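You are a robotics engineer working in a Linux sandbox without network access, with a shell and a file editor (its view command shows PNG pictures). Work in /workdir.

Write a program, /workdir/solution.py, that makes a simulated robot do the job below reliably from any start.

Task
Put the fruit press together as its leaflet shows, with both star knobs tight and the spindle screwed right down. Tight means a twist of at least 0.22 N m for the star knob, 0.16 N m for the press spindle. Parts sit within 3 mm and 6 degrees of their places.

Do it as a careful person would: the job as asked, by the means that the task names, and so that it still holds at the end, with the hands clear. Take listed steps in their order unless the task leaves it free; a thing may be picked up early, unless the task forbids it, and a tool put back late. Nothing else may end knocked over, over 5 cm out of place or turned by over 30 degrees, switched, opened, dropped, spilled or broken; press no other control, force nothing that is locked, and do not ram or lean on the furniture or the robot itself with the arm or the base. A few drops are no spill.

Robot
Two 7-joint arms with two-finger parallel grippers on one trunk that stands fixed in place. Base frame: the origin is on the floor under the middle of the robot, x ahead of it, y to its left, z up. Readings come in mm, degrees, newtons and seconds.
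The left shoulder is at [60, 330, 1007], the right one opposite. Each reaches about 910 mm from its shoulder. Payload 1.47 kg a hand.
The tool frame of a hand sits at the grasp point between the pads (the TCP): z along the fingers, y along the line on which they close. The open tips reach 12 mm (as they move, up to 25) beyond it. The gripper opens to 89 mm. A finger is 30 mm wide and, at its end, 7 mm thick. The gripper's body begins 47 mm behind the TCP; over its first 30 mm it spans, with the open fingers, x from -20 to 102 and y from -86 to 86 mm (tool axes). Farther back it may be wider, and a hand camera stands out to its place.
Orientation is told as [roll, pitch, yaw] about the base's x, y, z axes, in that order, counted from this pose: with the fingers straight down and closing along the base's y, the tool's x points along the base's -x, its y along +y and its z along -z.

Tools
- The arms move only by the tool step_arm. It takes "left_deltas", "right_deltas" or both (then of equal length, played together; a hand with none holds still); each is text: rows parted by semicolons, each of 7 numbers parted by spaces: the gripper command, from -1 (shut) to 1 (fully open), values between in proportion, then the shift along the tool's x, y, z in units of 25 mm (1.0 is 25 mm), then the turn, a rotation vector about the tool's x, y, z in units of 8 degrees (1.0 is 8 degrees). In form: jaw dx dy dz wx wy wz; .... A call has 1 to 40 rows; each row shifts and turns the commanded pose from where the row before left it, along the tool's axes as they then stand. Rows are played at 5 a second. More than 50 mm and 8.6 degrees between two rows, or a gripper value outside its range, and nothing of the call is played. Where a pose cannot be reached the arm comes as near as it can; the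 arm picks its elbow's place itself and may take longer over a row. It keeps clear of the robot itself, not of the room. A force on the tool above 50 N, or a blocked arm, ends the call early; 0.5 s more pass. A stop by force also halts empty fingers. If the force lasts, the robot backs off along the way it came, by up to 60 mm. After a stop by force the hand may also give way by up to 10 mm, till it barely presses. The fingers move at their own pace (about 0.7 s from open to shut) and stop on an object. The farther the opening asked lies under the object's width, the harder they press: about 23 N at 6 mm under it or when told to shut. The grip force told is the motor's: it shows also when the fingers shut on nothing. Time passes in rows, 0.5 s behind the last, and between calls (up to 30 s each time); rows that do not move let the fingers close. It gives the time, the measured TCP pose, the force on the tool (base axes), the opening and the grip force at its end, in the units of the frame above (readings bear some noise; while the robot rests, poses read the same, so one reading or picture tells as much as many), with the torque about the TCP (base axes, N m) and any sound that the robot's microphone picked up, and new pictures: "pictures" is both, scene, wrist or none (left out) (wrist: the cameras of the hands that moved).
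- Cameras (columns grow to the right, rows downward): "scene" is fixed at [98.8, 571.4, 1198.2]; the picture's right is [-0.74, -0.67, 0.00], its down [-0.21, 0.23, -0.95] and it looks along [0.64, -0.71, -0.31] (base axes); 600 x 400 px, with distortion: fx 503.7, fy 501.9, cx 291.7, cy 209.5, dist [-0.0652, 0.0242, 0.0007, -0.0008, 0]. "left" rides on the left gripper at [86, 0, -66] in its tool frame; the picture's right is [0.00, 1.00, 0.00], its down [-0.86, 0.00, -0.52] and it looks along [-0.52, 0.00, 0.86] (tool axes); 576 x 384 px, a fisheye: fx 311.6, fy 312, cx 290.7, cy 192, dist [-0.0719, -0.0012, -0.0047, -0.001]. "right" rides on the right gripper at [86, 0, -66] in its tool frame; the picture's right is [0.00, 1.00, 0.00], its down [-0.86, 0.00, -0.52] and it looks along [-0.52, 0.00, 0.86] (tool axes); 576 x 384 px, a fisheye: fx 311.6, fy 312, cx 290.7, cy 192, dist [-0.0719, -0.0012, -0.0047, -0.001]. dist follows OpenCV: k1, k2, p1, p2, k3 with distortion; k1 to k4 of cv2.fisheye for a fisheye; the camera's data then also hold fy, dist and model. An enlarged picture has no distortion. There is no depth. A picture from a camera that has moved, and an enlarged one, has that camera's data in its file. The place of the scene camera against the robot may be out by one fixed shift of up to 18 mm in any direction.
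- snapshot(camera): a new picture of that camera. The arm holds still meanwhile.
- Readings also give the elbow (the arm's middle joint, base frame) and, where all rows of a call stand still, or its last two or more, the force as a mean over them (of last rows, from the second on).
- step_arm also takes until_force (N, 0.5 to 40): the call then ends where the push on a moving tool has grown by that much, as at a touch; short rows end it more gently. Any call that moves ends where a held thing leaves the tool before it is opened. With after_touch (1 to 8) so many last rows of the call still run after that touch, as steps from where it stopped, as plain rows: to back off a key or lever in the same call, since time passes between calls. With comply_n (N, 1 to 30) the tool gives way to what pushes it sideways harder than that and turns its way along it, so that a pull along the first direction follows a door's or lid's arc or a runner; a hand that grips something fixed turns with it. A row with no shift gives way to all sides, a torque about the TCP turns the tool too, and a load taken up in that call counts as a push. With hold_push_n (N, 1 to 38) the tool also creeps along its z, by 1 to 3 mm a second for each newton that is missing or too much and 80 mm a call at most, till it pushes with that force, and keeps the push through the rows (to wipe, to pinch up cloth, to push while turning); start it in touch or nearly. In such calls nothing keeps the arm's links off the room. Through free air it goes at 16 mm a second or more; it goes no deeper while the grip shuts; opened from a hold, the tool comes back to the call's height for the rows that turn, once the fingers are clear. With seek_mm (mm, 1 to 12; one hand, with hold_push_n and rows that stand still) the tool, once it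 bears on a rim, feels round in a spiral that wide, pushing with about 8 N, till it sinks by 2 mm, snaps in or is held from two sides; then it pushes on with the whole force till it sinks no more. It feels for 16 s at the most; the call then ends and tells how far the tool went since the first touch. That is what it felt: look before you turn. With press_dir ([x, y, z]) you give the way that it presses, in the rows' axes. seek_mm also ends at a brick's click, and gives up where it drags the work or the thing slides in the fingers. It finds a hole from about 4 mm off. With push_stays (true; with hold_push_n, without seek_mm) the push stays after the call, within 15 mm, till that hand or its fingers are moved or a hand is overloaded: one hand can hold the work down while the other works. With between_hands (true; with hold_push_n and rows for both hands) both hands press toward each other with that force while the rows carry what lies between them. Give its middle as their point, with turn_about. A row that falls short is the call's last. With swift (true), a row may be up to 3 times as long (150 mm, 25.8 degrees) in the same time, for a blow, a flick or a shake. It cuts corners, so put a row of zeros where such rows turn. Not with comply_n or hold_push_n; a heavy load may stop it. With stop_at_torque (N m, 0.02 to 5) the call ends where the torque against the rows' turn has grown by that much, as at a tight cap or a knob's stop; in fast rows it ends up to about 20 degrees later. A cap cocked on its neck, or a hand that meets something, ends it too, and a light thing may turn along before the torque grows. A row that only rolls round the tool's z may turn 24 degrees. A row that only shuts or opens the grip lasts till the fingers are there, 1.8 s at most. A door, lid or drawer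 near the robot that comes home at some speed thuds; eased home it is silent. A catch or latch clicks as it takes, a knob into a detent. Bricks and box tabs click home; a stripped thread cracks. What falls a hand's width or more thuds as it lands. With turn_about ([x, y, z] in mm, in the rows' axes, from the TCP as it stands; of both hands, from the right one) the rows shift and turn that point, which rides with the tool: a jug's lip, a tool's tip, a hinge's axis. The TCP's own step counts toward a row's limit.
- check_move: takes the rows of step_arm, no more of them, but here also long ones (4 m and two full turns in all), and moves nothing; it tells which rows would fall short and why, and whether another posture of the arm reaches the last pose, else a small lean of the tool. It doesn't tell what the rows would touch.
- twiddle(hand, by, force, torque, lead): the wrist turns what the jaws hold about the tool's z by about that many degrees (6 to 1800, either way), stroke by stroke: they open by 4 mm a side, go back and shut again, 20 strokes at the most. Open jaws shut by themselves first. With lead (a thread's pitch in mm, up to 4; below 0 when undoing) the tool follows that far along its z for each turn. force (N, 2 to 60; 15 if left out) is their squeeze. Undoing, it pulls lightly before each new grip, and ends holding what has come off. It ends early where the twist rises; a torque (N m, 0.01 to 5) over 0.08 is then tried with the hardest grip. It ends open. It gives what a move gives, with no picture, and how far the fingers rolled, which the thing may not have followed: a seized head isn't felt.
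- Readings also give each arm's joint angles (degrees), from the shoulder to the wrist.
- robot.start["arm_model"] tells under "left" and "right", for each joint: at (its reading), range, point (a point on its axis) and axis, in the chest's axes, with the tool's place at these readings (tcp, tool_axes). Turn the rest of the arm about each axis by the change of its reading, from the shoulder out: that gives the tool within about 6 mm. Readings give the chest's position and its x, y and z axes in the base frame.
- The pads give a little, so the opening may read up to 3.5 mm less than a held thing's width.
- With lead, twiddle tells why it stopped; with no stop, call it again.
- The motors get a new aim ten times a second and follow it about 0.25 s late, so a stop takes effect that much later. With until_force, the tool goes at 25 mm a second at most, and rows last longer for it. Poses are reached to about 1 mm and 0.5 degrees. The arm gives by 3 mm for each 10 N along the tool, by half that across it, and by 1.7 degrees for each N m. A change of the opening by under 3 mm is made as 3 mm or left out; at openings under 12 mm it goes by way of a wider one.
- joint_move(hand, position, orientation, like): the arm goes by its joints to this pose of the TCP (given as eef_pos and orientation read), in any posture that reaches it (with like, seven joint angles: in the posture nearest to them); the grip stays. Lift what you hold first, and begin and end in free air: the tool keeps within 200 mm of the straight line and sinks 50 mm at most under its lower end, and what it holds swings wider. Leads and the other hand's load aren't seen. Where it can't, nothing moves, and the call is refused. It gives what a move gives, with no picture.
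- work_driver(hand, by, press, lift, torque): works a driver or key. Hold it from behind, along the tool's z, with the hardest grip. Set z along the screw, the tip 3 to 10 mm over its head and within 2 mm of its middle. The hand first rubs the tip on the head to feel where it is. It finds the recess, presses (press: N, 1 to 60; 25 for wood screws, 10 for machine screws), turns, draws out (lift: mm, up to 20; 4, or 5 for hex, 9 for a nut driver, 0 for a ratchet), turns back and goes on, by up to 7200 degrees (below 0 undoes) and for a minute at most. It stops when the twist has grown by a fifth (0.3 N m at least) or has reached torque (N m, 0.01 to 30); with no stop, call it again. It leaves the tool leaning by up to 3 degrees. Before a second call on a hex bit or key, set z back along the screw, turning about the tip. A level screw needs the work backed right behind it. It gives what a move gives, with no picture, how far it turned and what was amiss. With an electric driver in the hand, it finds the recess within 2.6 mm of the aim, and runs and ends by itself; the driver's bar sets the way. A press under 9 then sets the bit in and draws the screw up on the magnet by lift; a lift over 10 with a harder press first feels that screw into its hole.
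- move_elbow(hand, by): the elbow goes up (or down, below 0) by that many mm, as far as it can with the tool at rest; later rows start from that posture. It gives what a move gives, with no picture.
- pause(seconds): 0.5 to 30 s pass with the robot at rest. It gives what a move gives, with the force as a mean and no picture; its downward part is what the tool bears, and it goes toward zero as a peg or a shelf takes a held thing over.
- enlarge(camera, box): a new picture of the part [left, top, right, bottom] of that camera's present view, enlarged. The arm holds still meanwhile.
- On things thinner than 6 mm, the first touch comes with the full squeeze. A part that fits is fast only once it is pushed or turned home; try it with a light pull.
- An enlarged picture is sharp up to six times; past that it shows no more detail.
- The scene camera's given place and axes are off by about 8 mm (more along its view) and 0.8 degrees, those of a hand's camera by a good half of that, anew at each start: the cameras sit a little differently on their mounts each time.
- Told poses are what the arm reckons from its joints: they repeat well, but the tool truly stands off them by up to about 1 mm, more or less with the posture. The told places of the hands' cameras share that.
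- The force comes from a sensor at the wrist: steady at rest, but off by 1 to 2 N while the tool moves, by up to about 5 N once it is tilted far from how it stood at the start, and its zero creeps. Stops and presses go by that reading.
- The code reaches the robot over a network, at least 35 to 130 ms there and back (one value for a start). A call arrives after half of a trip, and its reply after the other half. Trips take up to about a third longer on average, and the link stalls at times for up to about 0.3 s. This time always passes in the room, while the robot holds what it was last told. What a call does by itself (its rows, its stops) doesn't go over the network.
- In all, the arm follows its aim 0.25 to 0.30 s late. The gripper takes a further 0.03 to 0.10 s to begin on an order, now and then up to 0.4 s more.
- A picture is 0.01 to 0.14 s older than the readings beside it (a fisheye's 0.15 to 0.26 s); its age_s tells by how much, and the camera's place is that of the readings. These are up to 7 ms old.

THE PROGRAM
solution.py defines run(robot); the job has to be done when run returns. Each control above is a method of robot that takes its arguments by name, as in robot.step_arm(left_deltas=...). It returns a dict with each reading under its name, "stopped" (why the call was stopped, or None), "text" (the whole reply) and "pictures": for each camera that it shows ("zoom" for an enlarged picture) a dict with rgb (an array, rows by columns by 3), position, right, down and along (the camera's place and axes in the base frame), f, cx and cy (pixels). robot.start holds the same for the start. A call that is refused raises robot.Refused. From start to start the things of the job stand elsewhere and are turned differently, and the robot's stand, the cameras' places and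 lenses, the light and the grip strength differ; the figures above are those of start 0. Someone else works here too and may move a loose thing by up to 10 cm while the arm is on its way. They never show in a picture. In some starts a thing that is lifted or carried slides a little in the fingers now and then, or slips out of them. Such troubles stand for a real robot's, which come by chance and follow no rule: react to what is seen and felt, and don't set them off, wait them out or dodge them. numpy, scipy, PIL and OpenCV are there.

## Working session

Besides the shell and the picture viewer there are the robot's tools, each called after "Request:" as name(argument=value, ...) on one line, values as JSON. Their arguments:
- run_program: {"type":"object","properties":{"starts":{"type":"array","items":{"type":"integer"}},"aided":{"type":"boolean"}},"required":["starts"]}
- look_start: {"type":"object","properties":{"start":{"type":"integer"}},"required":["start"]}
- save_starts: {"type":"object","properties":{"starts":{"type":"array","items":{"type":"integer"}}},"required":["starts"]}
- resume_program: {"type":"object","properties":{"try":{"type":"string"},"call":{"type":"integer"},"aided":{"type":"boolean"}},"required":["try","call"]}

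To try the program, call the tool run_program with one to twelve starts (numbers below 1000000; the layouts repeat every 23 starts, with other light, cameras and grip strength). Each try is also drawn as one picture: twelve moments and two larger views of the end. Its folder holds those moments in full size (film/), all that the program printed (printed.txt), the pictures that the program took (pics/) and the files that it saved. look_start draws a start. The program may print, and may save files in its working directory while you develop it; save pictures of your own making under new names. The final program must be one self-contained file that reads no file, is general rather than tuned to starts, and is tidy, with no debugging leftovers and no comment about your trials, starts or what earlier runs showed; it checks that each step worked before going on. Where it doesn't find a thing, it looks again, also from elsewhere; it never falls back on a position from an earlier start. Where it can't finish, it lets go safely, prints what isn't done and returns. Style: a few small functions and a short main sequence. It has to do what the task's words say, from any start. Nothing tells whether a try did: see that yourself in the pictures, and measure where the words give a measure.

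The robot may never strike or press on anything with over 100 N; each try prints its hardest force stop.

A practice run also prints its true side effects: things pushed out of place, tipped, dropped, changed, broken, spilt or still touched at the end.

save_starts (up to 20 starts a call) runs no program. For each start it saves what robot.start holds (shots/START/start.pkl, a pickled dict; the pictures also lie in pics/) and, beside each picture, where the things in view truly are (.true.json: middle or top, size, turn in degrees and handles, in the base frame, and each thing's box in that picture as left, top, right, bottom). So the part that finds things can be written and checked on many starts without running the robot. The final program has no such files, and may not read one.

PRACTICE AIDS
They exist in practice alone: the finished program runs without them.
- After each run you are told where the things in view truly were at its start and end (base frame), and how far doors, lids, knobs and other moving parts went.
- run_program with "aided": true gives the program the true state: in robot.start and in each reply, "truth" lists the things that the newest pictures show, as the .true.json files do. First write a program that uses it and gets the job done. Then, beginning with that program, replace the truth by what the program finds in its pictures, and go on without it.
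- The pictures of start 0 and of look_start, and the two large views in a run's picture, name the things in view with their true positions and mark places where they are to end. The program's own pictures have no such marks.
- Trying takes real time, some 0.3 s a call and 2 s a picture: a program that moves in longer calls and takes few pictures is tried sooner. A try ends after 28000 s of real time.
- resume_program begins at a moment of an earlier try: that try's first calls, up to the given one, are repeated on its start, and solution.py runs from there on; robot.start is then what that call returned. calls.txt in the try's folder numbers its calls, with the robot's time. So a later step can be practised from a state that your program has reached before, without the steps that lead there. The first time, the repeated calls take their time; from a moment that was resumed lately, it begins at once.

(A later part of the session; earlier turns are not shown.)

```bash
cd /workdir; cat src/4_plan.py src/5_find.py
```

```text
# ---------------------------------------------------------------- planning clear of things

HOVER = 55
# A goal is a pose on a host, reached straight down from hover above it, the last part (entry) in a fit. The thing may
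# be let go at one of the gaps above it; swing is the clockwise turn that starts its thread there.
Goal = namedtuple("Goal", "host pose hover entry gaps swing", defaults=(HOVER, 0, (0,), 0))
Stance = namedtuple("Stance", "cost pose thing gap", defaults=(0,))
Leg = namedtuple("Leg", "arm grip take put goal")
PADS = np.r_[np.tile((0, 0.5, 2, 3, 4), 2), np.full(6, 4), 58, 68, 60, 60, 60]


def box_gaps(boxes, points):
    """The distance from each box to the nearest of the points."""
    outside = np.maximum(np.maximum(boxes[:, :1] - points, points - boxes[:, 1:]), 0)
    return np.sqrt((outside ** 2).sum(axis=2).min(axis=1))


def lowest(poses, boxes, pads):
    """The level of the lowest of the padded boxes at each of the poses."""
    up = poses[..., 2, :3]
    return poses[..., 2, 3] + (up @ boxes.mean(axis=1).T - np.abs(up) @ (boxes[:, 1] - boxes[:, 0]).T / 2 - pads).min(axis=-1)


def way_out(tool, grip):
    """The poses by which the open hand leaves a grip."""
    back = tool @ shift(z=-grip.lead)
    return [back, raised(back, HOVER)]


def stances_at(goal, shape, thing=None):
    """The poses in which a thing may be let go at a goal."""
    spins = [turn("z", angle) for angle in range(0, 360, 15)] if goal.swing else shape.spins
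    return [Stance(gap / 4, raised(goal.pose, gap) @ spin, thing, gap) for gap in goal.gaps for spin in spins]


def cheapest_way(costs, fees):
    """The (hold, place) pairs of the takes and puts that lead most cheaply from place 0 to place 1."""
    onward = np.where(np.arange(costs.shape[1]) == 1, 0, np.inf)
    for _ in range(5):
        puts = costs + onward
        takes = costs + (fees + puts.min(axis=1))[:, None]
        onward[2:] = takes.min(axis=0)[2:]
    way, place = [], 0
    while place != 1 and np.isfinite(takes[:, place].min()):
        hold = takes[:, place].argmin()
        way += [(hold, place), (hold, puts[hold].argmin())]
        place = way[-1][1]
    return way


class Bench:
    """The two arms, and what is known of the table and the things on it."""

    def __init__(self, robot):
        self.arms = [Arm(robot, side) for side in ("right", "left")]
        self.table, self.things, self.active = 740.0, [], None
        self.first_views, self.first_parts = [], []

    def all(self, shape, fitted=False):
        return [thing for thing in self.things if thing.shape is shape and thing.fitted == fitted]

    def nearest_arm(self, point):
        return min(self.arms, key=lambda arm: norm(point - arm.shoulder))

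    def gap(self, pose, boxes, pads, skip, horizon=17):
        """The least distance, up to horizon, from the padded boxes at this pose to the table and the things."""
        pads, inverse = np.broadcast_to(pads, len(boxes)), inv(pose)
        least = min(horizon, lowest(pose, boxes, pads) - self.table)
        for thing in self.things:
            near = box_gaps(boxes, moved(inverse, [thing.middle])) - pads < thing.shape.radius + least
            if thing is not skip and least > 0 and near.any():
                points, reach = moved(inverse @ thing.pose, thing.shape.points), (pads[near] + least)[:, None]
                points = points[((points > (boxes[near, 0] - reach).min(axis=0))
                                 & (points < (boxes[near, 1] + reach).max(axis=0))).all(axis=1)]
                if len(points):
                    least = min(least, (box_gaps(boxes[near], points) - pads[near]).min())
        return least

    def clearance(self, arm, tool, opening, skip=None):
        """How far the hand, the wrist and the forearm keep from everything."""
        wrist = arm.wrist(tool)[0]
        links = moved(inv(tool), arm.shoulder + wrist * (1 - np.array([[0], [80], [160], [240]]) / norm(wrist)))
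        balls = np.vstack([(0, 0, -246), links])[:, None].repeat(2, axis=1)
        return self.gap(tool, np.vstack([hand_boxes(round(opening)), balls]), PADS, skip)

    def is_clear(self, arm, poses, opening, load, grip, slack):
        """Whether the hand and its load keep 9 mm, less the slack, from everything at all these poses."""
        return all(self.clearance(arm, pose, opening, load) > 9 - slack
                   and (not load or self.gap(pose @ inv(grip), load.shape.boxes, 0, load) > 9 - max(slack, 0))
                   for pose in poses[::-3] + poses[-2::-3] + poses[-3::-3])

    def route(self, arm, start, end, opening, load=None, grip=None, slack=0):
        """The corners of a short clear way that rises straight from start and sinks straight to end, or None."""
        def column(pose):
            rise = (raised(pose, height) for height in (0, 20, 45, 70, 95, 125, 160, 200, 250))
            return [next(rise), *itertools.takewhile(lambda above: np.isfinite(arm.strain(above, slack)), rise)]

        def length(a, b):
            step, near_edge = step_between(a, b), max(640 - b[0, 3], 0) if load else 0
            return max(norm(step[:3]), 5 * norm(step[3:])) + (40 + 2 * near_edge) * (norm(step) > 1)

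        first, last, halfway = column(start), column(end), start @ nudge(step_between(start, end) / 2)
        vias = [shift(min(600 - pose[0, 3], -50)) @ pose for pose in (start, end)]
        between = (vias[0][:3, 3] + vias[1][:3, 3]) / 2
        vias.append(shift(*between) @ pointing(bearing(between - arm.shoulder), 25))
        vias += [shift(x - halfway[0, 3]) @ halfway for x in (640, 675, 770) if load]
        corners = first + [raised(pose, self.table + z - pose[2, 3]) for pose in vias for z in (200, 270, 330)] + last
        left = [length(corner, end) for corner in corners]
        queue, reached = [(length(start, pose) + left[i], [i]) for i, pose in enumerate(first)], set()
        while queue:
            queue.sort(reverse=True)
            total, way = queue.pop()
            if way[-1] in reached:
                continue
            a, b = corners[way[-2:][0]], corners[way[-1]]
            poses = line(a, b, 14, 6)
            if np.isfinite(arm.strain(np.array(poses), slack)).all() and self.is_clear(arm, [a] + poses, opening, load, grip, slack):
                if way[-1] >= len(corners) - len(last):
                    return [start, *(corners[i] for i in way), end]
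                reached.add(way[-1])
                queue += [(total - left[way[-1]] + length(b, corners[i]) + left[i], way + [i])
                          for i in range(len(first), len(corners)) if i not in reached]
        return None

    def lowered(self, arm, poses):
        """The way through the poses, sunk until the load is carried just clear of what stands below."""
        def is_free(pose):
            return (np.isfinite(arm.strain(pose)) and self.clearance(arm, pose, arm.width, arm.load) > 16
                    and self.gap(pose @ inv(arm.grip), arm.load.shape.boxes, 0, arm.load) > 16)

        places = np.array(poses)[:, :3, 3]
        drops = [0, *(next(drop for drop in range(0, 400, 12) if not is_free(raised(pose, -12 - drop))) for pose in poses[1:-1]), 0]
        apart = norm(places[:, None, :2] - places[:, :2], axis=2)
        levels = np.minimum((places[:, 2] - drops - 1.3 * np.maximum(apart - 12, 0)).max(axis=1), places[:, 2])
        way = [raised(pose, level - pose[2, 3]) for pose, level in zip(poses, levels)]
        return way[:1] + [b for a, b, drop in zip(way, way[1:], places[1:, 2] - levels[1:]) if drop < 1 or norm(step_between(a, b)) > 1]

    def follow_route(self, arm, end):
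        """Takes the arm to the tool pose end; a load is carried low and slowly."""
        trip = arm, arm.pose, end, max(arm.width, arm.opening), arm.load, arm.grip
        way = self.route(*trip, slack=-7) or self.route(*trip, slack=1) or self.route(*trip, slack=5)
        if not way:
            raise Trouble(f"no clear way for the {arm.side} arm")
        poses = way[:1]
        for a, b in zip(way, way[1:]):
            if norm(step_between(a, b)) > 1:
                poses += line(a, b, 22 if arm.load else 40) + [b]
        arm.travel((self.lowered(arm, poses) if arm.load else poses)[1:-1] or [end])

    def move(self, arm, end, opening=None):
        """Takes the arm and its load to the tool pose end, with the other arm out of the way."""
        if self.active not in (None, arm) or arm.is_contorted() and not arm.load:
            self.park(self.active or arm)
        self.active = arm
        arm.opening = arm.opening if opening is None else opening
        try:
            self.follow_route(arm, end)
        except FellShort:
            self.park(arm)
            self.active = arm
            self.follow_route(arm, end)

    def parking(self, arm):
        return shift(620, np.sign(arm.shoulder[1]) * 540, self.table + 340) @ pointing(0, 25)

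    def park(self, arm):
        """Takes the arm aside, and its joints back into their posture."""
        try:
            self.follow_route(arm, self.parking(arm))
        except FellShort:
            arm.play(line(arm.pose, raised(arm.pose, self.table + 340 - arm.pose[2, 3])))
        if arm.pose[2, 3] > self.table + 280:
            arm.swing_to(self.parking(arm))
        self.active = None

    def stations(self, thing):
        """Goals at which a thing can be put down to be gripped anew: the freest spots of the table, or its stand."""
        shape = thing.shape
        taken = np.vstack([moved(other.pose, other.shape.points[::5]) for other in self.things if other is not thing])
        goals = [Goal(stand, raised(stand.pose, 4), HOVER, PILOT) for stand in self.all(STAND) if shape is SPINDLE]
        for y in range(-480, 481, 120):
            spots = grid(range(540, 741, 20), range(y - 50, y + 51, 20), [self.table])
            rooms = np.minimum(KDTree(taken[:, :2]).query(spots[:, :2])[0], np.minimum(spots[:, 0] - 470, 780 - spots[:, 0]) + 20)
            for rest in RESTS[shape]:
                if rooms.max() > norm(moved(rest, shape.points)[:, :2], axis=1).max() + 20:
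                    goals += [Goal(None, shift(*spots[rooms.argmax()]) @ turn("z", angle) @ rest)
                              for angle in range(0, shape.period if is_upright(rest) else 360, 20)]
        return goals

    def efforts(self, grips, stances, goal):
        """How awkward it is for each arm and grip (rows) to hold a thing at each of a goal's stances."""
        poses, grips = np.array([stance.pose for stance in stances]), np.array([grip.pose for grip in grips])[:, None]
        tools = np.array([poses @ grips, shift(z=goal.hover) @ poses @ grips, poses @ turn("z", -goal.swing) @ grips])
        costs = 4 * np.abs(tools[0, ..., 2, 1]) + [stance.cost for stance in stances]
        costs[lowest(tools[0], hand_boxes(24), 0) < self.table] = np.inf
        return np.vstack([costs + arm.strain(tools).max(axis=0) for arm in self.arms])

    def room(self, arm, grip, stance, swing):
        """How much room the hand has at a stance: open and shut, through the swing, and on its way in."""
        tools = [stance.pose @ turn("z", -angle) @ grip.pose for angle in np.arange(0, swing + 1, 20)]
        trials = [(tool, opening, stance.thing) for tool in tools for opening in (grip.opening, grip.width)]
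        trials += [(raised(way_out(tools[0], grip)[0], height), grip.opening, None) for height in (0, 18, 36) if grip.lead]
        room = 15
        for trial in trials:
            room = min(room, self.clearance(arm, *trial)) if room > 1.5 else room
        return room

    def best_clear(self, arm, grip, stances, efforts, swing=0):
        """The best of the stances in which the hand has room; tight ones cost more."""
        best = Stance(np.inf, None, None)
        for i in itertools.takewhile(lambda i: efforts[i] < best.cost, np.argsort(efforts)):
            room = self.room(arm, grip, stances[i], swing)
            if room > 1.5 and efforts[i] + 4 / room < best.cost:
                best = stances[i]._replace(cost=efforts[i] + 4 / room)
        return best

    def first_leg(self, things, goals, failures):
        """The first leg of the easiest way to bring one of the things to the first goal, by the others if need be, or None.

        Room is checked only for the ways that look best.
        """
        shape, only = things[0].shape, things[0] if len(things) == 1 else None
        holds, goals = list(itertools.product(self.arms, GRIPS[shape])), [Goal(None, None), *goals]
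        places = [[Stance(0, thing.pose @ spin, thing) for thing in things for spin in shape.spins]]
        places += [stances_at(place, shape, only) for place in goals[1:]]
        efforts = [self.efforts(GRIPS[shape], stances, place) for stances, place in zip(places, goals)]
        costs, checked = np.column_stack([effort.min(axis=1) for effort in efforts]), {}
        costs[:, 2:] += 2.5
        costs[[grip.cost >= ROUGH for _, grip in holds], 1] = np.inf
        fees = [6 + grip.cost + (arm is not self.active)
                + sum(2 + 3 * (leg.grip is grip) for leg in failures if leg.arm is arm) for arm, grip in holds]
        while way := cheapest_way(costs, fees):
            if all(step in checked for step in way):
                leg = Leg(*holds[way[0][0]], checked[way[0]], checked[way[1]], goals[way[1][1]])
                if self.route(leg.arm, raised(leg.take.pose @ leg.grip.pose, HOVER), raised(
                        leg.put.pose @ leg.grip.pose, leg.goal.hover), leg.grip.width, leg.take.thing, leg.grip.pose):
                    return leg
                costs[way[1]] = np.inf
            for hold, place in way:
                if (hold, place) not in checked:
                    checked[hold, place] = self.best_clear(*holds[hold], places[place], efforts[place][hold], goals[place].swing)
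                    costs[hold, place] = checked[hold, place].cost
                    if np.isinf(costs[hold, place]):
                        break
        return None

    def plan(self, things, goal, failures):
        """The next leg toward the goal: straight there or else by stations, for a stray thing or else for any."""
        for group in [[thing] for thing in things if thing.astray] + [[thing for thing in things if not thing.astray]]:
            leg = group and (self.first_leg(group, [goal], failures)
                             or self.first_leg(group, [goal, *self.stations(group[0])], failures))
            if leg:
                return leg
        return None

    def stowing(self, leg):
        """The leg that puts the load of an unfinished one down at the handiest station."""
        thing, grip = leg.take.thing, leg.grip._replace(pose=leg.arm.grip)
        puts = [(self.best_clear(leg.arm, grip, stances, self.efforts([grip], stances, goal)[self.arms.index(leg.arm)]), goal)
                for goal in self.stations(thing) for stances in [stances_at(goal, thing.shape, thing)]]
        puts = [(put, goal) for put, goal in puts if put.pose is not None]
        if not puts:
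            raise Trouble(f"no place to put the {thing.shape.name} down")
        return Leg(leg.arm, grip, leg.take, *min(puts, key=lambda pair: pair[0].cost + norm(step_between(thing.pose, pair[0].pose)[3:]) / 20))


# ---------------------------------------------------------------- finding the things

STOCK = {LEAFLET: 1, RACK: 1, HOOP: 1, PLATE: 1, BEAM: 1, SPINDLE: 1, STAND: 1, SLEEVE: 2, KNOB: 2}
SIDES = (-65, 56), (0, 6), (65, 56), (0, 42)


def look_from(bench, arm, tool, point, radius):
    """A picture of all within radius of point, from the nearest pose to tool that the arm reaches in the clear."""
    outward = square_to(UP, tool[:3, 3] - arm.shoulder)
    for _ in range(50):
        reach = norm(arm.wrist(tool)[0])
        if not 300 < reach < 630:
            tool = shift(*8 * np.sign(500 - reach) * outward) @ tool
        elif bench.clearance(arm, tool, 30) < 17:
            tool = raised(tool, 10)
    with suppress(FellShort):
        bench.move(arm, tool, 0)
    return arm.picture(moved(tool @ CAMERA, (0, 0, 400)) if point is None else point, radius)


def look_round(bench, arm, point, radius, distance, sides):
    """Pictures of a place from several sides, each given as a heading away from the arm's and a lean."""
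    tools = [pointing(bearing(point - arm.shoulder) + aside, lean) for aside, lean in sides]
    return [look_from(bench, arm, shift(*point - moved(tool @ CAMERA, (0, 0, distance))) @ tool, point, radius) for tool in tools]


def survey(bench, offset=0):
    """Looks over the whole table, and notes its colour as each camera sees it."""
    views = [look_from(bench, arm, shift(x + offset, np.sign(arm.shoulder[1]) * (y - offset), 1080) @ pointing(0, 31), None, 1000)
             for arm in bench.arms for x, y in ((700, 550), (570, 400), (700, 240), (570, 90))]
    for arm in bench.arms:
        arm.table_tones = np.median([view.table_tones(bench.table) for view in views if view.arm is arm], axis=0)
    return views


def yaw_span(thing, degrees):
    """How far to search a thing's turn about the upright; not at all for a round one."""
    return degrees if thing.shape.period > 15 or not is_upright(thing.pose) else 0


def find(bench, views, shape):
    """The best match for a thing of this shape that stands on the table and is none of the known things, or None."""
    overview, reach = Overview(views, bench.things), 4 + shape.radius / 20
    best, least = None, 0.33
    for rest in [shift(z=4), *RESTS[SPINDLE]] if shape is SPINDLE else [UPRIGHT]:
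        for likeness, placing in overview.candidates(shape.marks_at(rest), TABLE, (bench.table, bench.table), 0, 20):
            if likeness > least:
                thing = Thing(shape, placing @ rest)
                match = fit(views, thing, (reach, reach, 0, 0, 0, yaw_span(thing, 36 if shape is KNOB else 9)), bench.things)
                quality = likeness * match.score * min(2 * match.share, 1)
                if match.score > 0.52 and quality > least:
                    best, least = Thing(shape, match.pose), quality
    return best


def calibrate(bench, base, views, spans):
    """Finds from the base and the fingertips how each camera sits on its hand, and where the base truly stands."""
    frame = shift(*base.middle)
    matches = [(view, match) for view in views for match in [fit([view], base, spans, bench.things)] if match.score > 0.45]
    if any(sum(view.arm is arm for view, _ in matches) < 3 for arm in bench.arms):
        raise Trouble("the base is not seen well enough")
    tips = [(view.arm, moved(inv(view.camera) @ match.pose, TIPS.middle)) for view in views for match in
            [fit([view], Thing(TIPS, view.hand.pose), (0, 9, 9, 0, 0, 0), frame=view.hand.pose)] if match.score > 0.55]
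    play = np.diag(np.repeat([0.6, 0.06], 3) ** 2)
    scales = [np.linalg.cholesky(inv(inv(match.weight) + play)).T for _, match in matches]

    def unpack(values):
        mounts = dict(zip(bench.arms, map(nudge, values[:12].reshape(2, 6))))
        return mounts, frame @ shift(*values[12:15]) @ turn("z", values[15]) @ inv(frame) @ base.pose

    def misses(values):
        mounts, pose = unpack(values)
        seen = (view.camera @ inv(view.hand.pose @ CAMERA @ mounts[view.arm]) @ pose @ inv(match.pose) for view, match in matches)
        steps = [scale @ step_between(frame, move @ frame) for scale, move in zip(scales, seen)]
        asides = [np.cross(moved(inv(CAMERA @ mounts[arm]), TIPS.middle), tip / norm(tip)) / 0.4 for arm, tip in tips]
        return np.r_[np.ravel(steps), np.ravel(asides), values[:12] / np.tile(np.repeat([5, 0.5], 3), 2)]

    mounts, base.pose = unpack(least_squares(misses, np.zeros(16), loss="soft_l1", f_scale=2).x)
    for arm in bench.arms:
        arm.mount = mounts[arm]
    bench.table = base.pose[2, 3]


def take_stock(bench, views):
    """Adds those things to the bench that are still unknown and show in the views; true if none is missing then."""
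    for shape, count in STOCK.items():
        for _ in range(count - len(bench.all(shape))):
            thing = find(bench, views, FULL_RACK if shape is RACK else shape)
            if not thing:
                break
            bench.things.append(Thing(shape, thing.pose))
            if shape is RACK:
                bench.things += [Thing(STAVE, thing.pose @ slot) for slot in SLOTS]
            if shape is SPINDLE and is_upright(thing.pose) and not bench.all(STAND):
                under = fit(views, Thing(STAND, raised(thing.pose, -4)), (1, 1, 0, 0, 0, 90), bench.things)
                bench.things.append(Thing(STAND, under.pose))
    return all(len(bench.all(shape)) == count for shape, count in STOCK.items())


def get_bearings(bench):
    """Finds the base, calibrates the cameras on it, and finds everything else."""
    for arm in bench.arms:
        arm.swing_to(bench.parking(arm))
    views = survey(bench)
    base = find(bench, views, BASE) or find(bench, survey(bench, 50), BASE)
    if not base:
        raise Trouble("the base is not found")
    base.pose = base.pose @ turn("z", 180 * (base.pose[0, 0] < 0))
    bench.things.append(base)
    close_views = [view for arm in bench.arms[::-1] for view in
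                   look_round(bench, arm, base.pose[:3, 3] + 50 * UP, 200, 330, ((-50, 38), (0, 10), (50, 38), (0, 45)))]
    calibrate(bench, base, close_views, (14, 14, 14, 1.2, 1.2, 1.5))
    if not take_stock(bench, views):
        take_stock(bench, survey(bench, 50))
    calibrate(bench, base, close_views, (3, 3, 3, 0.6, 0.6, 0.6))
    bench.first_views = views
    bench.first_parts = [Thing(thing.shape, thing.pose) for thing in bench.things if thing.shape in GRIPS]


def guesses(bench, views, shape, area, apart):
    """How a fallen thing may lie in the area, on the table or on other things: (likeness, placing, rest), the best first."""
    found = []
    for covering, height in ((bench.things, 25), ([thing for thing in bench.things if thing.shape is shape], 190)):
        overview = Overview(views, covering)
        found += [(*candidate, rest) for rest in RESTS[shape] for candidate in overview.candidates(
            shape.marks_at(rest), area, (bench.table, bench.table + height), 45, apart)]
    return sorted(found, key=lambda guess: -guess[0])


def examine(bench, shape, point):
    """How well a thing of this shape shows near the point from all sides, and that thing. It likelier lies level than propped."""
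    views = look_round(bench, bench.nearest_arm(point), point, shape.radius + 90, 220 + shape.radius, SIDES)
    ideas, best = guesses(bench, views, shape, (point[:2] - 45, point[:2] + 45), 7), (0, None)
    for likeness, placing, rest in [idea for rest in RESTS[shape] for idea in [idea for idea in ideas if idea[2] is rest][:4]]:
        frame, swing = shift(*moved(placing @ rest, shape.middle)) @ turn("z", bearing(placing[:, 0])), 500 / shape.radius
        level = Thing(shape, frame @ shift(*-moved(rest, shape.middle)) @ rest)
        for thing, spans, bonus in ((level, (7, 7, 9, 0, 0, yaw_span(level, 1.5 * swing)), 0.04),
                                    (Thing(shape, placing @ rest), (4, 6, 6, swing, 1.5 * swing, swing), 0)):
            thing.pose = fit(views, thing, spans, bench.things, frame).pose
            match = fit(views, thing, np.divide(spans, 3), bench.things, frame)
            sunk = bench.table - moved(match.pose, shape.points)[:, 2].min()
            DEBUG.append((likeness, match.score, match.share, sunk, bonus, match.pose))
            if likeness > 0.45 and match.share > 0.4 and sunk < 5 and match.score + bonus > best[0]:
                best = match.score + bonus, Thing(shape, match.pose)
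    return best


DEBUG = []


def search(bench, shape):
    """Looks for a thing that has gone astray, first where the table has changed; true if it is found."""
    for offset in (0, 50):
        views, tried, best = survey(bench, offset), [], (0.6, None)
        for view, earlier in zip(views, [] if offset else bench.first_views):
            view.compare(earlier, bench.first_parts, bench.table)
        for likeness, placing, rest in guesses(bench, views, shape, TABLE, 20):
            point = moved(placing @ rest, shape.middle)
            if likeness > 0.5 and best[0] < 0.7 and len(tried) < 4 and all(norm(point[:2] - other[:2]) > 35 for other in tried):
                tried.append(point)
                best = max(best, examine(bench, shape, point), key=lambda finding: finding[0])
        if thing := best[1]:
            thing.astray = True
            bench.things.append(thing)
            return True
    return False
```

```bash
cd /workdir; cat src/6_handle.py src/7_main.py
```

```text
# ---------------------------------------------------------------- taking and fitting a part

def let_go(arm, grip):
    """Opens the fingers and takes the hand clear."""
    arm.load = None
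    arm.set_opening(grip.opening)
    back, above = way_out(arm.pose, grip)
    arm.travel(line(arm.pose, back, 10) + line(back, above, 14))


def seen_at(bench, arm, thing, spans):
    """The thing's pose as a close picture shows it within the spans."""
    match = fit([arm.picture(thing.middle, thing.shape.radius + 12)], thing, spans, bench.things)
    if match.score < 0.45:
        thing.in_doubt = True
        raise Trouble(f"the {thing.shape.name} is not where it was")
    return match.pose


def take(bench, leg):
    """Takes hold of the leg's thing, where a last picture shows it, and lifts it."""
    arm, grip, thing = leg.arm, leg.grip, leg.take.thing
    thing.pose = leg.take.pose
    bench.move(arm, way_out(thing.pose @ grip.pose, grip)[-1], grip.opening)
    thing.pose = seen_at(bench, arm, thing, (4, 4, 0, 0, 0, yaw_span(thing, 5)))
    tool = thing.pose @ grip.pose
    if bench.clearance(arm, tool, grip.opening, thing) < 0.3:
        raise Trouble(f"no room for the fingers at the {thing.shape.name}")
    back, above = way_out(tool, grip)
    thing.in_doubt = True
    arm.travel(line(arm.pose, above) + line(above, raised(back, 40), 10))
    if arm.feel([back, tool], 6):
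        arm.travel([raised(arm.pose, 1.5)])
    offset = step_between(tool, arm.pose) * (1, 0, 1, 0, 1, 0)
    if norm(offset[:3]) < 5:
        arm.set_opening(0)
    if abs(arm.width + 1 - grip.width) > 4 or norm(offset[:3]) >= 5:
        let_go(arm, grip)
        raise Trouble(f"the {thing.shape.name} was missed")
    arm.load, arm.grip, thing.in_doubt = thing, grip.pose @ nudge(offset), False
    arm.travel(line(arm.pose, raised(arm.pose, 25), 8))


def gauge_load(bench, arm, spans):
    """Measures how the load sits in the fingers."""
    match = fit([arm.picture(arm.load.middle, arm.load.shape.radius + 15)], arm.load, spans, bench.things, arm.pose)
    if match.score > 0.45:
        arm.load.pose, arm.grip = match.pose, inv(match.pose) @ arm.pose


def sighted(bench, arm, goal):
    """The correction that a picture from here makes to the goal's place."""
    if not goal.host:
        return np.eye(4)
    match = fit([arm.picture(goal.pose[:3, 3], 150)], goal.host, (2.5, 2.5, 0, 0, 0, 0.6), bench.things)
    return match.pose @ inv(goal.host.pose) if match.score > 0.6 else np.eye(4)


def lower_in(arm, goal, seat, gap, seek):
    """Lowers the load to gap above the pose seat, feeling for the opening if it lands beside it; true if it went in."""
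    def height():
        return arm.load.pose[2, 3] - seat[2, 3]

    tool = seat @ arm.grip
    arm.travel(line(arm.pose, raised(tool, height())))
    touched = (arm.feel([raised(tool, goal.entry + 7)], 6)
               or arm.feel([raised(tool, goal.entry + 4), raised(tool, gap or -3)], 5, stride=3))
    if touched and goal.entry and height() > gap + 3:
        arm.play([arm.pose], hold_push_n=6, seek_mm=seek, press_dir=(-arm.pose[2, :3]).tolist())
    return not touched or height() < max(gap + 2, 10)


def thread_takes(arm, goal, hanging):
    """Turns the load clockwise; true if a light pull then shows that its thread holds."""
    axis = arm.load.pose[:3, 3]
    arm.play(arc(raised(arm.pose, -0.5), axis, 0, -goal.swing, 6), stop_at_torque=0.25)
    for _ in range(4):
        arm.play([raised(arm.pose, 2)])
        if hanging - arm.force[2] > 3:
            return True
    return False


def set_down(bench, leg):
    """Carries the load to the leg's goal, lets go of it there and looks that it stays."""
    arm, thing, goal = leg.arm, leg.arm.load, leg.goal
    seat = raised(leg.put.pose, -leg.put.gap)
    first = (4, 0.8, 4, 3, 6, 2) if thing.astray else (1.5, 0.8, 1, 1, 1.5, 1)
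    for spans, seek in ((first, 4), ((8, 0.8, 12, 1, 12, 1), 6), ((3, 0.8, 3, 1, 3, 1), 9)):
        bench.move(arm, raised(leg.put.pose, goal.hover) @ arm.grip)
        gauge_load(bench, arm, spans)
        hanging = arm.force[2]
        if (lower_in(arm, goal, sighted(bench, arm, goal) @ seat, leg.put.gap, seek)
                and (not goal.swing or thread_takes(arm, goal, hanging))):
            break
        arm.travel(line(arm.pose, raised(arm.pose, leg.put.pose[2, 3] + goal.hover - thing.pose[2, 3]), 10))
    else:
        raise Trouble(f"the {thing.shape.name} does not go in")
    thing.pose = seat @ turn("z", bearing((inv(seat) @ thing.pose)[:, 0]) if goal.swing else 0)
    thing.astray = True
    let_go(arm, leg.grip)
    seen_at(bench, arm, thing, (3, 3, 6, 1.5, 1.5, yaw_span(thing, 4)))


def is_at(thing, goal):
    """Whether a thing sits at the goal, however it is turned about its own axis."""
    return (norm(thing.middle - moved(goal.pose, thing.shape.middle)) < 4
            and abs(thing.pose[:3, 2] @ goal.pose[:3, 2]) > cos(5))


def recover(bench, leg):
    """Puts down what is left in the hand after a mishap, and looks for all things whose place is in doubt."""
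    if leg and leg.arm.load:
        set_down(bench, bench.stowing(leg))
    for thing in [thing for thing in bench.things if thing.in_doubt]:
        bench.things.remove(thing)
        if arm := bench.active:
            arm.play(line(arm.pose, raised(arm.pose, np.clip(bench.table + 270 - arm.pose[2, 3], 0, 140))))
        search(bench, thing.shape)


def put_in(bench, shape, goal):
    """Gets a part of this shape into the goal, whatever befalls it on the way, and returns it."""
    leg, failures = None, []
    for _ in range(16):
        try:
            recover(bench, leg)
            if not bench.all(shape) and not search(bench, shape):
                break
            for thing in bench.all(shape):
                if is_at(thing, goal):
                    thing.fitted = True
                    return thing
            leg = bench.plan(bench.all(shape), goal, failures)
            if not leg:
                break
            take(bench, leg)
            set_down(bench, leg)
        except Trouble as trouble:
            print("Trying again, as", trouble)
            failures += [leg] if leg else []
    raise Trouble(f"a {shape.name} could not be {'brought to its place' if bench.all(shape) else 'found'}")


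# ---------------------------------------------------------------- tightening

KNOB_PITCH, KNOB_TWIST = 1.5, 0.32
SPINDLE_PITCH, SPINDLE_TWIST, CRANK_RADIUS = 4, 0.25, 39
# The shut fingers beside the spindle's hub, with their tips below its bar.
CRANKS = [grip_at((0, 0, BAR_HEIGHT), 0, lean, 15 * cos(lean) + 13.5 * np.tan(np.radians(lean)), 17, 0, 0)
          for lean in (15, 20, 25, 30, 35)]


def widest_stroke(bench, knob):
    """The arm, grip and tool pose for the widest stroke that can be made on a knob, and that stroke."""
    stances, grips = [Stance(0, knob.pose @ spin, knob) for spin in KNOB.spins], GRIPS[KNOB][:20:2]
    for sweep in (144, 108, 72, 36):
        efforts = bench.efforts(grips, stances, Goal(None, knob.pose, swing=sweep))
        choices = [(stance.cost + grip.cost, arm, grip, stance.pose @ grip.pose)
                   for (arm, grip), effort in zip(itertools.product(bench.arms, grips), efforts)
                   for stance in [bench.best_clear(arm, grip, stances, effort, sweep)] if stance.cost < 8]
        if choices:
            return (*min(choices, key=lambda choice: choice[0])[1:], sweep)
    raise Trouble("a star knob is out of reach")


def tighten_knob(bench, knob):
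    """Screws a knob down stroke by stroke until it takes the twist."""
    arm, grip, tool, sweep = widest_stroke(bench, knob)
    axis, seat = knob.pose[:3, 3], bench.table + BEAM_TOP
    full = 360 * (axis[2] - seat) / KNOB_PITCH
    bench.move(arm, raised(tool, HOVER), grip.opening)
    arm.feel([tool], 6)
    rest = arm.twist(axis)
    for turned in range(0, int(full) + 1500, sweep):
        start = raised(tool, -KNOB_PITCH * min(turned + sweep / 2, full) / 360)
        back = wrapped(heading_of(start) - heading_of(arm.aim) - sweep / 2) + sweep / 2
        arm.travel(arc(start, axis, -back, 0, 22), strained=True, swift=True)
        arm.set_opening(0)
        if arm.play(arc(start, axis, 0, -sweep, 8), strained=True, stop_at_torque=0.2):
            for _ in range(10):
                if arm.twist(axis) - rest > KNOB_TWIST:
                    knob.pose = raised(knob.pose, seat - axis[2])
                    let_go(arm, grip)
                    if turned + sweep < full - 600:
                        raise Trouble("a star knob jams above the crossbeam")
                    return
                arm.play([swung(arm.pose, axis, -2)])
        arm.set_opening(grip.opening)
    let_go(arm, grip)
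    raise Trouble("a star knob does not come tight")


def crank_stance(bench, spindle):
    """The arm, and its tool pose on the spindle's axis, that best go round the spindle."""
    drop, choices = bench.table + NUT_TOP - HUB_FOOT - spindle.pose[2, 3], []
    for arm, grip, heading in itertools.product(bench.arms, CRANKS, range(-90, 91, 15)):
        tool = shift(*spindle.pose[:3, 3]) @ turn("z", heading) @ grip.pose
        tools = np.array([shift(x, y, z) @ tool for x, y, _ in circle(CRANK_RADIUS, 0, 8) for z in (drop, HOVER)])
        choices.append((arm.strain(tools).max() + grip.cost, arm, tool, tools[::2]))
    for cost, arm, tool, tools in sorted(choices, key=lambda choice: choice[0]):
        if np.isfinite(cost) and all(bench.clearance(arm, pose, 0, spindle) > 3 for pose in tools):
            return arm, tool
    raise Trouble("the spindle is out of reach")


def tighten_spindle(bench, spindle):
    """Cranks the spindle down by its bar, slowly toward the end, until it takes the twist."""
    arm, tool = crank_stance(bench, spindle)
    axis, start = spindle.pose[:3, 3], bearing(spindle.pose[:, 0]) + 90
    travel = axis[2] - (bench.table + NUT_TOP - HUB_FOOT)

    def crank(angle):
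        drop = min(travel, SPINDLE_PITCH * angle / 360)
        return shift(CRANK_RADIUS * cos(start - angle), CRANK_RADIUS * cos(start - angle - 90), -drop) @ tool

    def takes_twist(angle):
        arm.travel([crank(angle - 10)])
        rest = arm.twist(axis)
        for step in np.arange(0, 36, 1.5):
            arm.play([crank(angle + step)], strained=True)
            if arm.twist(axis) - rest > SPINDLE_TWIST:
                arm.travel([crank(angle + step - 10), crank(angle + step - 20)])
                return True
        return False

    bench.move(arm, raised(crank(0), HOVER), 0)
    arm.feel([crank(0)], 6)
    turned, full, tight = 0, 360 * travel / SPINDLE_PITCH, False
    while turned < full + 900 and not tight:
        stride = 6 if turned < full - 300 else 1.8
        stopped = arm.play([crank(turned + stride * i) for i in range(1, 37)], until_force=4)
        turned += wrapped(start - bearing(arm.aim[:3, 3] - tool[:3, 3]) - turned - 120) + 120
        tight = stopped and takes_twist(turned)
    arm.travel(line(arm.pose, raised(arm.pose, HOVER), 14))
    if not tight or turned < full - 270:
        raise Trouble("the spindle does not come right down and tight")
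    spindle.pose = raised(spindle.pose, -travel)


# ---------------------------------------------------------------- the job

def fit_staves(bench, base):
    """The far sockets come first and apart, as they may be reached only with the fingers on a stave's edges."""
    for angle in (0, -60, 60, -30, -90, -120, 30, -150, 90, 120, 150, 180):
        socket = base.pose @ turn("z", angle) @ shift(SOCKET_RADIUS, 0, SOCKET_FLOOR) @ turn("z", 90)
        put_in(bench, STAVE, Goal(base, socket, 112, SOCKET_TOP - SOCKET_FLOOR, (0, 5, 9, 14)))


def fit_hoop(bench, base):
    put_in(bench, HOOP, Goal(base, base.pose @ shift(z=HOOP_FOOT), 40, 14, (0, 5, 9)))


def fit_plate(bench, base):
    put_in(bench, PLATE, Goal(base, base.pose @ shift(z=SOCKET_TOP), 105, 85))


def fit_sleeves(bench, base):
    for y in (-ROD_Y, ROD_Y):
        put_in(bench, SLEEVE, Goal(base, base.pose @ shift(0, y, POST_TOP), 106, ROD_TOP - POST_TOP))


def fit_beam(bench, base):
    put_in(bench, BEAM, Goal(base, base.pose @ shift(z=BEAM_FOOT) @ turn("z", 90), 46, ROD_TOP - BEAM_FOOT))


def fit_knobs(bench, base):
    for y in (ROD_Y, -ROD_Y):
        tighten_knob(bench, put_in(bench, KNOB, Goal(base, base.pose @ shift(0, y, ROD_TOP - 1), 18, swing=60)))


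def fit_spindle(bench, base):
    beam = bench.all(BEAM, fitted=True)[0]
    nut = base.pose @ shift(z=NUT_TOP - PILOT)
    tighten_spindle(bench, put_in(bench, SPINDLE, Goal(beam, nut, PILOT + 16, PILOT)))


STEPS = [("staves", fit_staves), ("hoop", fit_hoop), ("pressing plate", fit_plate), ("sleeves", fit_sleeves),
         ("crossbeam", fit_beam), ("star knobs", fit_knobs), ("spindle", fit_spindle)]


def withdraw(bench):
    """Takes the working hand clear, after lowering whatever it still holds until it rests."""
    arm = bench.active
    if arm and arm.load:
        arm.feel([raised(arm.pose, bench.table - arm.pose[2, 3])], 4)
        arm.load = None
        arm.set_opening(arm.width + 10)
    if arm:
        bench.park(arm)


def run(robot):
    bench, undone = Bench(robot), list(STEPS)
    try:
        get_bearings(bench)
        while undone:
            undone[0][1](bench, bench.all(BASE)[0])
            undone.pop(0)
    except (Trouble, robot.Refused) as trouble:
        print(f"Not done: {', '.join(name for name, _ in undone)}; {trouble}.")
    try:
        withdraw(bench)
    except (Trouble, robot.Refused) as trouble:
        print(f"The hand is not clear: {trouble}.")
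```

```bash
cd /workdir; cat build.py hooks/spy.py hooks/full.py hooks/drop.py cfg.py; cat smoke.py
```

```text
import sys,glob
src=''.join(open(f).read() for f in sorted(glob.glob('/workdir/src/*.py')))
open('/workdir/core.py','w').write(src)
for h in sys.argv[1:]:
    src+='\n\n'+open(f'/workdir/hooks/{h}.py').read()
open('/workdir/solution.py','w').write(src)
import pickle, time, os, sys, traceback, json
SHAPES={s.name:s for s in(BASE,STAVE,RACK,HOOP,PLATE,SLEEVE,BEAM,KNOB,SPINDLE,STAND,LEAFLET)}
LOGF=None; FITS=[]; CALL=[0]; PICS={}
def log(*a):
    global LOGF
    if LOGF is None: LOGF=open('log.txt','w')
    print('[%d]'%CALL[0],*a,file=LOGF,flush=True)
def r1(v,n=1): return '['+' '.join('%.*f'%(n,x) for x in np.ravel(v))+']'
class Spy:
    def __init__(s,r): s.r=r; s.start=r.start; s.Refused=r.Refused; s.last=r.start
    def __getattr__(s,n):
        def f(**k):
            CALL[0]+=1
            try: r=getattr(s.r,n)(**k)
            except s.r.Refused as e: log('REFUSED',n,e); raise
            if 'left_eef_pos' in r: s.last=r
            if n=='enlarge': r['pictures']['zoom']['call']=CALL[0]; s.truth=r.get('truth')
            elif n in('step_arm','joint_move','pause','twiddle'):
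                for side in('left','right'):
                    if side+'_deltas' in k or k.get('hand')==side:
                        known=('time','chest','left_','right_','left joints','right joints')
                        extra=[l for l in r['text'].split('\n') if not l.startswith(known) and not l.startswith('truth')]
                        log('   ',side[0],'t%.0f'%r['time'],len(k.get(side+'_deltas','').split(';')),{a:b for a,b in k.items() if 'deltas' not in a and n=='step_arm' and a!='press_dir'} or '',r1(r[side+'_eef_pos']),r1(r[side+'_orientation']),'F',r1(r[side+'_wrist_force']),'T',r1(r[side+'_wrist_torque'],2),'w',r[side+'_width'],'j',r1(r[side+'_joint angles'],0),*extra)
            return r
        return f
_View=View.__init__
def _vi(s,picture,arm): _View(s,picture,arm); s.call=picture.get('call'); s.width=arm.width; s.tool=arm.pose
View.__init__=_vi
def dumpthings(things): return [(t.shape.name,t.pose,t.fitted) for t in things]
_fit=fit
def fit(views,thing,spans,others=(),frame=None):
    t=time.time(); m=_fit(views,thing,spans,others,frame); F=shift(*thing.middle) if frame is None else frame
    step=step_between(F,m.pose@inv(thing.pose)@F)
    if len(views)==1 or m.score>.4: log('  fit',thing.shape.name,'pics',views[0].call,len(views),'at',r1(m.pose[:3,3]),'step',r1(step),'of',r1(spans,0),'score %.2f share %.2f'%(m.score,m.share),'%.1fs'%(time.time()-t))
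    FITS.append(dict(views=[(v.call,v.arm.side,v.tool,v.width,v.arm.mount) for v in views],shape=thing.shape.name,before=thing.pose,after=m.pose,spans=spans,frame=frame,others=dumpthings(o for o in others if o is not thing),score=m.score,share=m.share))
    return m
def save(bench,name=None):
    pickle.dump(dict(things=dumpthings(bench.things),table=bench.table,call=CALL[0],active=bench.active and bench.active.side,
        arms={a.side:dict(mount=a.mount,opening=a.opening,shoulder=a.shoulder,lens=a.lens if name else None) for a in bench.arms}),open(name or 'state_%d.pkl'%CALL[0],'wb'))
    pickle.dump(FITS,open('fits.pkl','wb'))
def inventory(bench):
    return ' '.join('%s(%.0f,%.0f|%.0f%s)'%(t.shape.name[-5:],*t.pose[:2,3],bearing(t.pose[:,0]),'L'*int(not is_upright(t.pose))) for t in bench.things if t.shape is not STAVE)
def tooldesc(arm,t): return '(%.0f %.0f %.0f) lean%.0f h%.0f %s'%(*t[:3,3],angle_between(t[:3,2],-UP),bearing(t[:3,2]),'' if t[2,0]>=0 else 'CAMLOW')
def desc(p):
    g=p.grip
    return '%s %s g%d w%d take %s c%.1f | put %s c%.1f gap%d %s'%(p.take.thing.shape.name,p.arm.side[0],([x is g for x in GRIPS[p.take.thing.shape]]+[True]).index(True),g.width,tooldesc(p.arm,p.take.pose@g.pose),p.take.cost%40,tooldesc(p.arm,p.put.pose@g.pose),p.put.cost,p.put.gap,'' if p.goal.host else 'STATION up%.0f'%abs(p.goal.pose[2,2]))
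_take=take
def take(bench,leg):
    save(bench); log('TAKE',desc(leg)); return _take(bench,leg)
_print=print
def print(*a,**k): (k or log('SAY',*a)); _print(*a,**k)
_put_in=put_in
def put_in(bench,shape,goal):
    for t in bench.all(shape,True):
        if norm(t.pose[:2,3]-goal.pose[:2,3])<5: return t
    log('PUT_IN',shape.name,r1(goal.pose[:3,3]),'real %.0f'%(time.time()-T0))
    t=_put_in(bench,shape,goal); save(bench); log('DONE',shape.name); return t
_fit2=fit
def fit(views,thing,spans,others=(),frame=None):
    m=_fit2(views,thing,spans,others,frame); tr=getattr(views[0].arm.robot,'truth',None)
    if tr and len(views)==1:
        c=moved(m.pose,thing.shape.middle); n=[t for t in tr if thing.shape.name.split()[-1] in t['name']]
        if n:
            t=min(n,key=lambda t:norm(c-t['centre'])); log('      truth-fit',r1(t['centre']-c),'tilt',t['tilt'],'vs %.1f'%angle_between(m.pose[:3,2],UP),'yaw %.1f'%wrapped(t['yaw']-bearing(m.pose[:,0]),180))
    return m
_tw=Arm.twist
def twist(s,axis):
    v=_tw(s,axis); log('      twist %.3f'%v); return v
Arm.twist=twist
T0=time.time()
def restore(robot,path):
    W=pickle.load(open(path,'rb')); s0=pickle.load(open('/workdir/shots/0/start.pkl','rb')); W0=pickle.load(open(os.path.join(os.path.dirname(path),'world.pkl'),'rb'))
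    robot.start=dict(robot.start,arm_model=s0['arm_model'],pictures={k:W0['arms'][k]['lens'] for k in('left','right')})
    bench=Bench(robot); bench.table=W['table']; CALL[0]=W['call']
    for n,p,f in W['things']: t=Thing(SHAPES[n],p); t.fitted=f; bench.things.append(t)
    for a in bench.arms:
        a.mount=W['arms'][a.side]['mount']; a.opening=W['arms'][a.side]['opening']
        if a.side==W['active']: bench.active=a
    return bench
_run=run; _gb=get_bearings; _Bench=Bench; CFG={}
def run(robot):
    global Bench,get_bearings
    robot=Spy(robot); cfg=json.load(open('/workdir/tmp/cfg.json')) if os.path.exists('/workdir/tmp/cfg.json') else {}
    bench=restore(robot,cfg['state']) if robot.start['time']>0 else _Bench(robot)
    Bench=lambda r:bench
    def gb(b):
        if not b.things: _gb(b)
        log(inventory(b)); log('table',b.table,[r1(step_between(np.eye(4),a.mount),2) for a in b.arms]); save(b,'world.pkl')
    get_bearings=gb
    key=['%d,%d'%tuple(t['centre'][:2]) for t in robot.start.get('truth',[]) if 'hoop' in t['name']]
    CFG.update(cfg); CFG.update(cfg.get(key[0] if key else '',{})); CFG['bench']=bench
    STEPS[:]=[s for s in STEPS if s[0] not in CFG.get('skip',[])]
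    try: _run(robot)
    except Exception as e: log(traceback.format_exc()); _print('FAIL',repr(e))
    import resource; save(bench); log('END real %.0f'%(time.time()-T0),'rss',resource.getrusage(0).ru_maxrss>>10,'cpu %.0f'%time.process_time())
# record searches
SEARCHES=[]; TRUTHS=[]
def recs(views): return [(v.call,v.arm.side,v.tool,v.width,v.arm.mount) for v in views]
def stray_truth(bench,shape,truths):
    c={tuple(t['centre']):t for t in truths if shape.name.split()[-1] in t['name'] and all(norm(o.middle-t['centre'])>7 for o in bench.things if o.shape is shape)}
    return list(c.values())
_picture=Arm.picture
def picture(s,point,radius):
    v=_picture(s,point,radius); TRUTHS.extend(getattr(s.robot,'truth',None) or []); return v
Arm.picture=picture
_guesses=guesses
def guesses(bench,views,shape,area):
    g=_guesses(bench,views,shape,area); tr=stray_truth(bench,shape,TRUTHS)
    SEARCHES.append(dict(shape=shape.name,views=recs(views),area=area,things=dumpthings(bench.things),table=bench.table,truth=tr)); pickle.dump(SEARCHES,open('searches.pkl','wb'))
    log('GUESS',len(SEARCHES)-1,shape.name,*['%.2f%s'%(s,r1(moved(p@r,shape.middle),0)) for s,p,r in g[:3]]); return g
_examine=examine
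def examine(bench,shape,point):
    t=_examine(bench,shape,point); log('EXAMINED',t and r1(t.middle)+' up '+r1(t.pose[2,:3],2)); return t
_search=search
def search(bench,shape,near=None):
    TRUTHS.clear(); known=[t for t in bench.things]; log('SEARCH',shape.name,near if near is None else r1(near,0)); r=_search(bench,shape,near); keep=bench.things; bench.things=known
    log('FOUND' if r else 'NOT FOUND','truth',*[(t['centre'],t['tilt'],t['yaw']) for t in stray_truth(bench,shape,TRUTHS)]); bench.things=keep; save(bench); return r
_plan=Bench.plan
def plan(s,things,goal,failures):
    t=time.time(); leg=_plan(s,things,goal,failures)
    for th in things:
        if th.astray and (not leg or leg.take.thing is not th): log('NO PLAN for',th.shape.name,r1(th.middle,0)); save(s)
    log('  planned in %.1fs'%(time.time()-t)); return leg
Bench.plan=plan
# forced drops; cfg: drop={shape word: chance}, each, limit, seed
DROP=[None]; CASES=[]; RNG=[None]
_getattr=Spy.__getattr__
def _ga(s,n):
    f=_getattr(s,n)
    if n!='step_arm': return f
    def g(**k):
        side=[x for x in k if x.endswith('deltas')][0]; rows=k[side].split(';')
        if DROP[0] is None or len(rows)<6 or len(k)>1: return f(**k)
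        rng=RNG[0]; DROP[0]=None; i=int(rng.integers(3,min(len(rows)-2,CFG.get('late',16)))); jaw=min(1,(s.last[side.replace('deltas','width')]+CFG.get('gap',7))/44.45-1)
        rows=rows[:i]+['%.3f '%jaw+r.split(' ',1)[1] for r in rows[i:i+3]]+['%.3f 0 0 0 0 0 0'%jaw]*3
        log('FORCED DROP row',i); f(**{side:';'.join(rows)}); f(**{side:'%.3f 0 0 -1.6 0 0 0'%jaw}); r=f(**{side:'-1 0 0 0 0 0 0'}); r['stopped']='the held thing left the tool'; return r
    return g
Spy.__getattr__=_ga
_set_down=set_down; COUNT={}
def set_down(bench,leg):
    if RNG[0] is None: RNG[0]=np.random.default_rng(int(abs(bench.things[3].pose[0,3])*1000)+CFG.get('seed',0))
    th=leg.arm.load; chance=CFG.get('drop',{}).get(th.shape.name.split()[-1],0); key=(th.shape.name,len(bench.all(th.shape,True)))
    DROP[0]=True if not th.astray and RNG[0].random()<chance and COUNT.get(key,0)<CFG.get('each',1) else None
    COUNT[key]=COUNT.get(key,0)+(DROP[0] is not None)
    try: return _set_down(bench,leg)
    finally: DROP[0]=None
_put_in2=put_in
def put_in(bench,shape,goal):
    if time.time()-T0>CFG.get('limit',1e9): raise RuntimeError('time')
    return _put_in2(bench,shape,goal)
def tolerant(name,step):
    def f(bench,base):
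        try: step(bench,base)
        except Trouble as e: log('STEP FAILED',name,e); _print('STEP FAILED',name,e)
    return name,f
STEPS[:]=[tolerant(*s) for s in STEPS]
_tk=tighten_knob
def tighten_knob(bench,knob):
    if not CFG.get('loose'): _tk(bench,knob)
_ts=tighten_spindle
def tighten_spindle(bench,sp):
    if not CFG.get('loose'): _ts(bench,sp)
import json
K=json.load(open('/workdir/tmp/keys.json'))
def write(common={},**per):
    c=dict(common)
    for k,v in per.items():
        for s in k[1:].split('_'): c[K[s]]=v
    json.dump(c,open('/workdir/tmp/cfg.json','w'))
"""control-flow test of solution.py on a kinematic fake robot: python smoke.py START [slip chance]"""
import sys,os,pickle,runpy,numpy as np,json,glob,re
s=int(sys.argv[1]); slip=float(sys.argv[2]) if len(sys.argv)>2 else 0
os.makedirs('/workdir/tmp/smoke',exist_ok=True); os.chdir('/workdir/tmp/smoke')
ns={'__name__':'sol'}; exec(compile(open('/workdir/solution.py').read(),'solution.py','exec'),ns); N=type('N',(),ns)
W=pickle.load(open('/workdir/tmp/worlds.pkl','rb'))[s]; rng=np.random.default_rng(0)
SH=dict(base=N.BASE,rack=N.RACK,leaflet=N.LEAFLET,hoop=N.HOOP,plate=N.PLATE,beam=N.BEAM,sleeve=N.SLEEVE,knob=N.KNOB,spindle=N.SPINDLE,stand=N.STAND,stave=N.STAVE)
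world=[N.Thing(SH[k.rstrip('0123456789')],p) for k,p in W.items()]
start=pickle.load(open(f'/workdir/shots/{s}/start.pkl','rb')); start['truth']=json.load(open(f'/workdir/shots/{s}/pics/000_scene.true.json'))['things']
B=[]; init=N.Bench.__init__
def binit(b,r): init(b,r); B.append(b)
N.Bench.__init__=binit
class Robot:
    class Refused(Exception): pass
    def __init__(r):
        r.start=start; r.s={k:v for k,v in start.items() if k not in('pictures',)}; r.n=0; r.T={}; r.tw=0; r.turn=0
        for side in('left','right'): r.setp(side,r.s[side+'_eef_pos'],r.s[side+'_orientation'])
    def setp(r,side,p,o):
        T=N.shift(*p); T[:3,:3]=N.Rotation.from_euler('xyz',o,degrees=True).as_matrix(); r.T[side]=T@N.DOWNWARD
    def reply(r,stopped=None,dt=.5):
        r.n+=1; r.s['time']+=dt; r.s['left_joint angles']=r.s['right_joint angles']=[0,0,0,110,0,60,0]
        for side,T in r.T.items():
            r.s[side+'_eef_pos']=T[:3,3].tolist(); r.s[side+'_orientation']=N.Rotation.from_matrix((T@np.linalg.inv(N.DOWNWARD))[:3,:3]).as_euler('xyz',degrees=True).tolist()
        return dict(r.s,stopped=stopped,text='')
    def joint_move(r,hand,position,orientation,like=None): r.setp(hand,position,orientation); return r.reply()
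    def pause(r,seconds):
        r.tw+=.07
        for side in r.T: r.s[side+'_wrist_torque']=[0,0,r.tw]
        return r.reply()
    def enlarge(r,camera,box):
        assert all(isinstance(v,int) for v in box)
        return dict(pictures=dict(zoom=dict(rgb=rng.integers(100,140,(96,96,3),dtype=np.uint8),f=100.,cx=48.,cy=48.)),truth=[dict(name=t.shape.name,centre=t.middle.tolist(),tilt=float(N.angle_between(t.pose[:3,2],N.UP)),yaw=0,foot_top_z=[740,750]) for t in world])
    def step_arm(r,**k):
        side=[x for x in k if x.endswith('deltas')][0][:-7]; rows=np.array([[float(v) for v in row.split()] for row in k[side+'_deltas'].split(';')]); arm=[a for a in B[-1].arms if a.side==side][0]
        assert len(rows)<=40 and np.abs(rows[:,0]).max()<=1; m=3 if k.get('swift') else 1
        for row in rows:
            assert np.linalg.norm(row[1:4])*25<=50*m and np.linalg.norm(row[4:])*8<=8.6*m,row
            r.T[side]=r.T[side]@N.nudge(row[1:]*(25,25,25,8,8,8))
        want=(rows[-1,0]+1)*44.45; w=r.s[side+'_width']; stopped=None
        if want>.1: r.s[side+'_width']=want
        elif len(rows)==1 and not rows[0,1:].any() and w>0 and not arm.load: r.s[side+'_width']=GRIP[0].width
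        elif len(rows)>1 and not arm.load and 'stop_at_torque' not in k: r.s[side+'_width']=0
        if arm.load and len(rows)>6 and len(k)==1 and rng.random()<slip: r.s[side+'_width']=0; stopped='the held thing left the tool'
        r.s[side+'_wrist_force']=[0,0,-5 if len(rows)==1 and len(k)==1 and 1<np.linalg.norm(rows[0,1:4])*25<2.1 else 0]
        if 'stop_at_torque' in k or ('until_force' in k and len(rows)>30 and w==0):
            r.turn+=1; stopped='torque' if r.turn%16==0 else None
        return r.reply(stopped,.5+.2*len(rows))
GRIP=[None]; take=ns['take']
def tk(bench,leg): GRIP[0]=leg.grip; return take(bench,leg)
ns['take']=tk
def fit(views,thing,spans,others=(),frame=None): return N.Match(thing.pose,.9 if thing.pose[2,3]<945 or frame is not None else .1,1,np.eye(6))
ns['_fit' if '_fit' in ns else 'fit']=fit
def examine(bench,shape,point):
    for _ in range(999):
        t=N.Thing(shape,N.shift(rng.uniform(520,750),rng.uniform(-500,400),740)@N.turn('z',rng.uniform(0,360))@N.RESTS[shape][min(1,len(N.RESTS[shape])-1)])
        if bench.gap(N.raised(t.pose,20),shape.boxes,0,None,40)>19: world.append(t); return t
ns['_examine' if '_examine' in ns else 'examine']=examine
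N.Overview.candidates=lambda s,marks,area,levels,slope:[(.8,N.shift(600,0,740))]
N.View.table_tones=lambda s,t:np.zeros(3)
def find(bench,views,shape):
    c=[t for t in world if t.shape.name==shape.name and not any(o.shape is t.shape and np.allclose(o.pose,t.pose) for o in bench.things)]
    return N.Thing(shape,c[0].pose) if c else None
ns['find']=find; ns['calibrate']=lambda *a:None
R=Robot(); ns['run'](R); print('smoke end: calls',R.n,'robot time %.0f'%R.s['time'])
```

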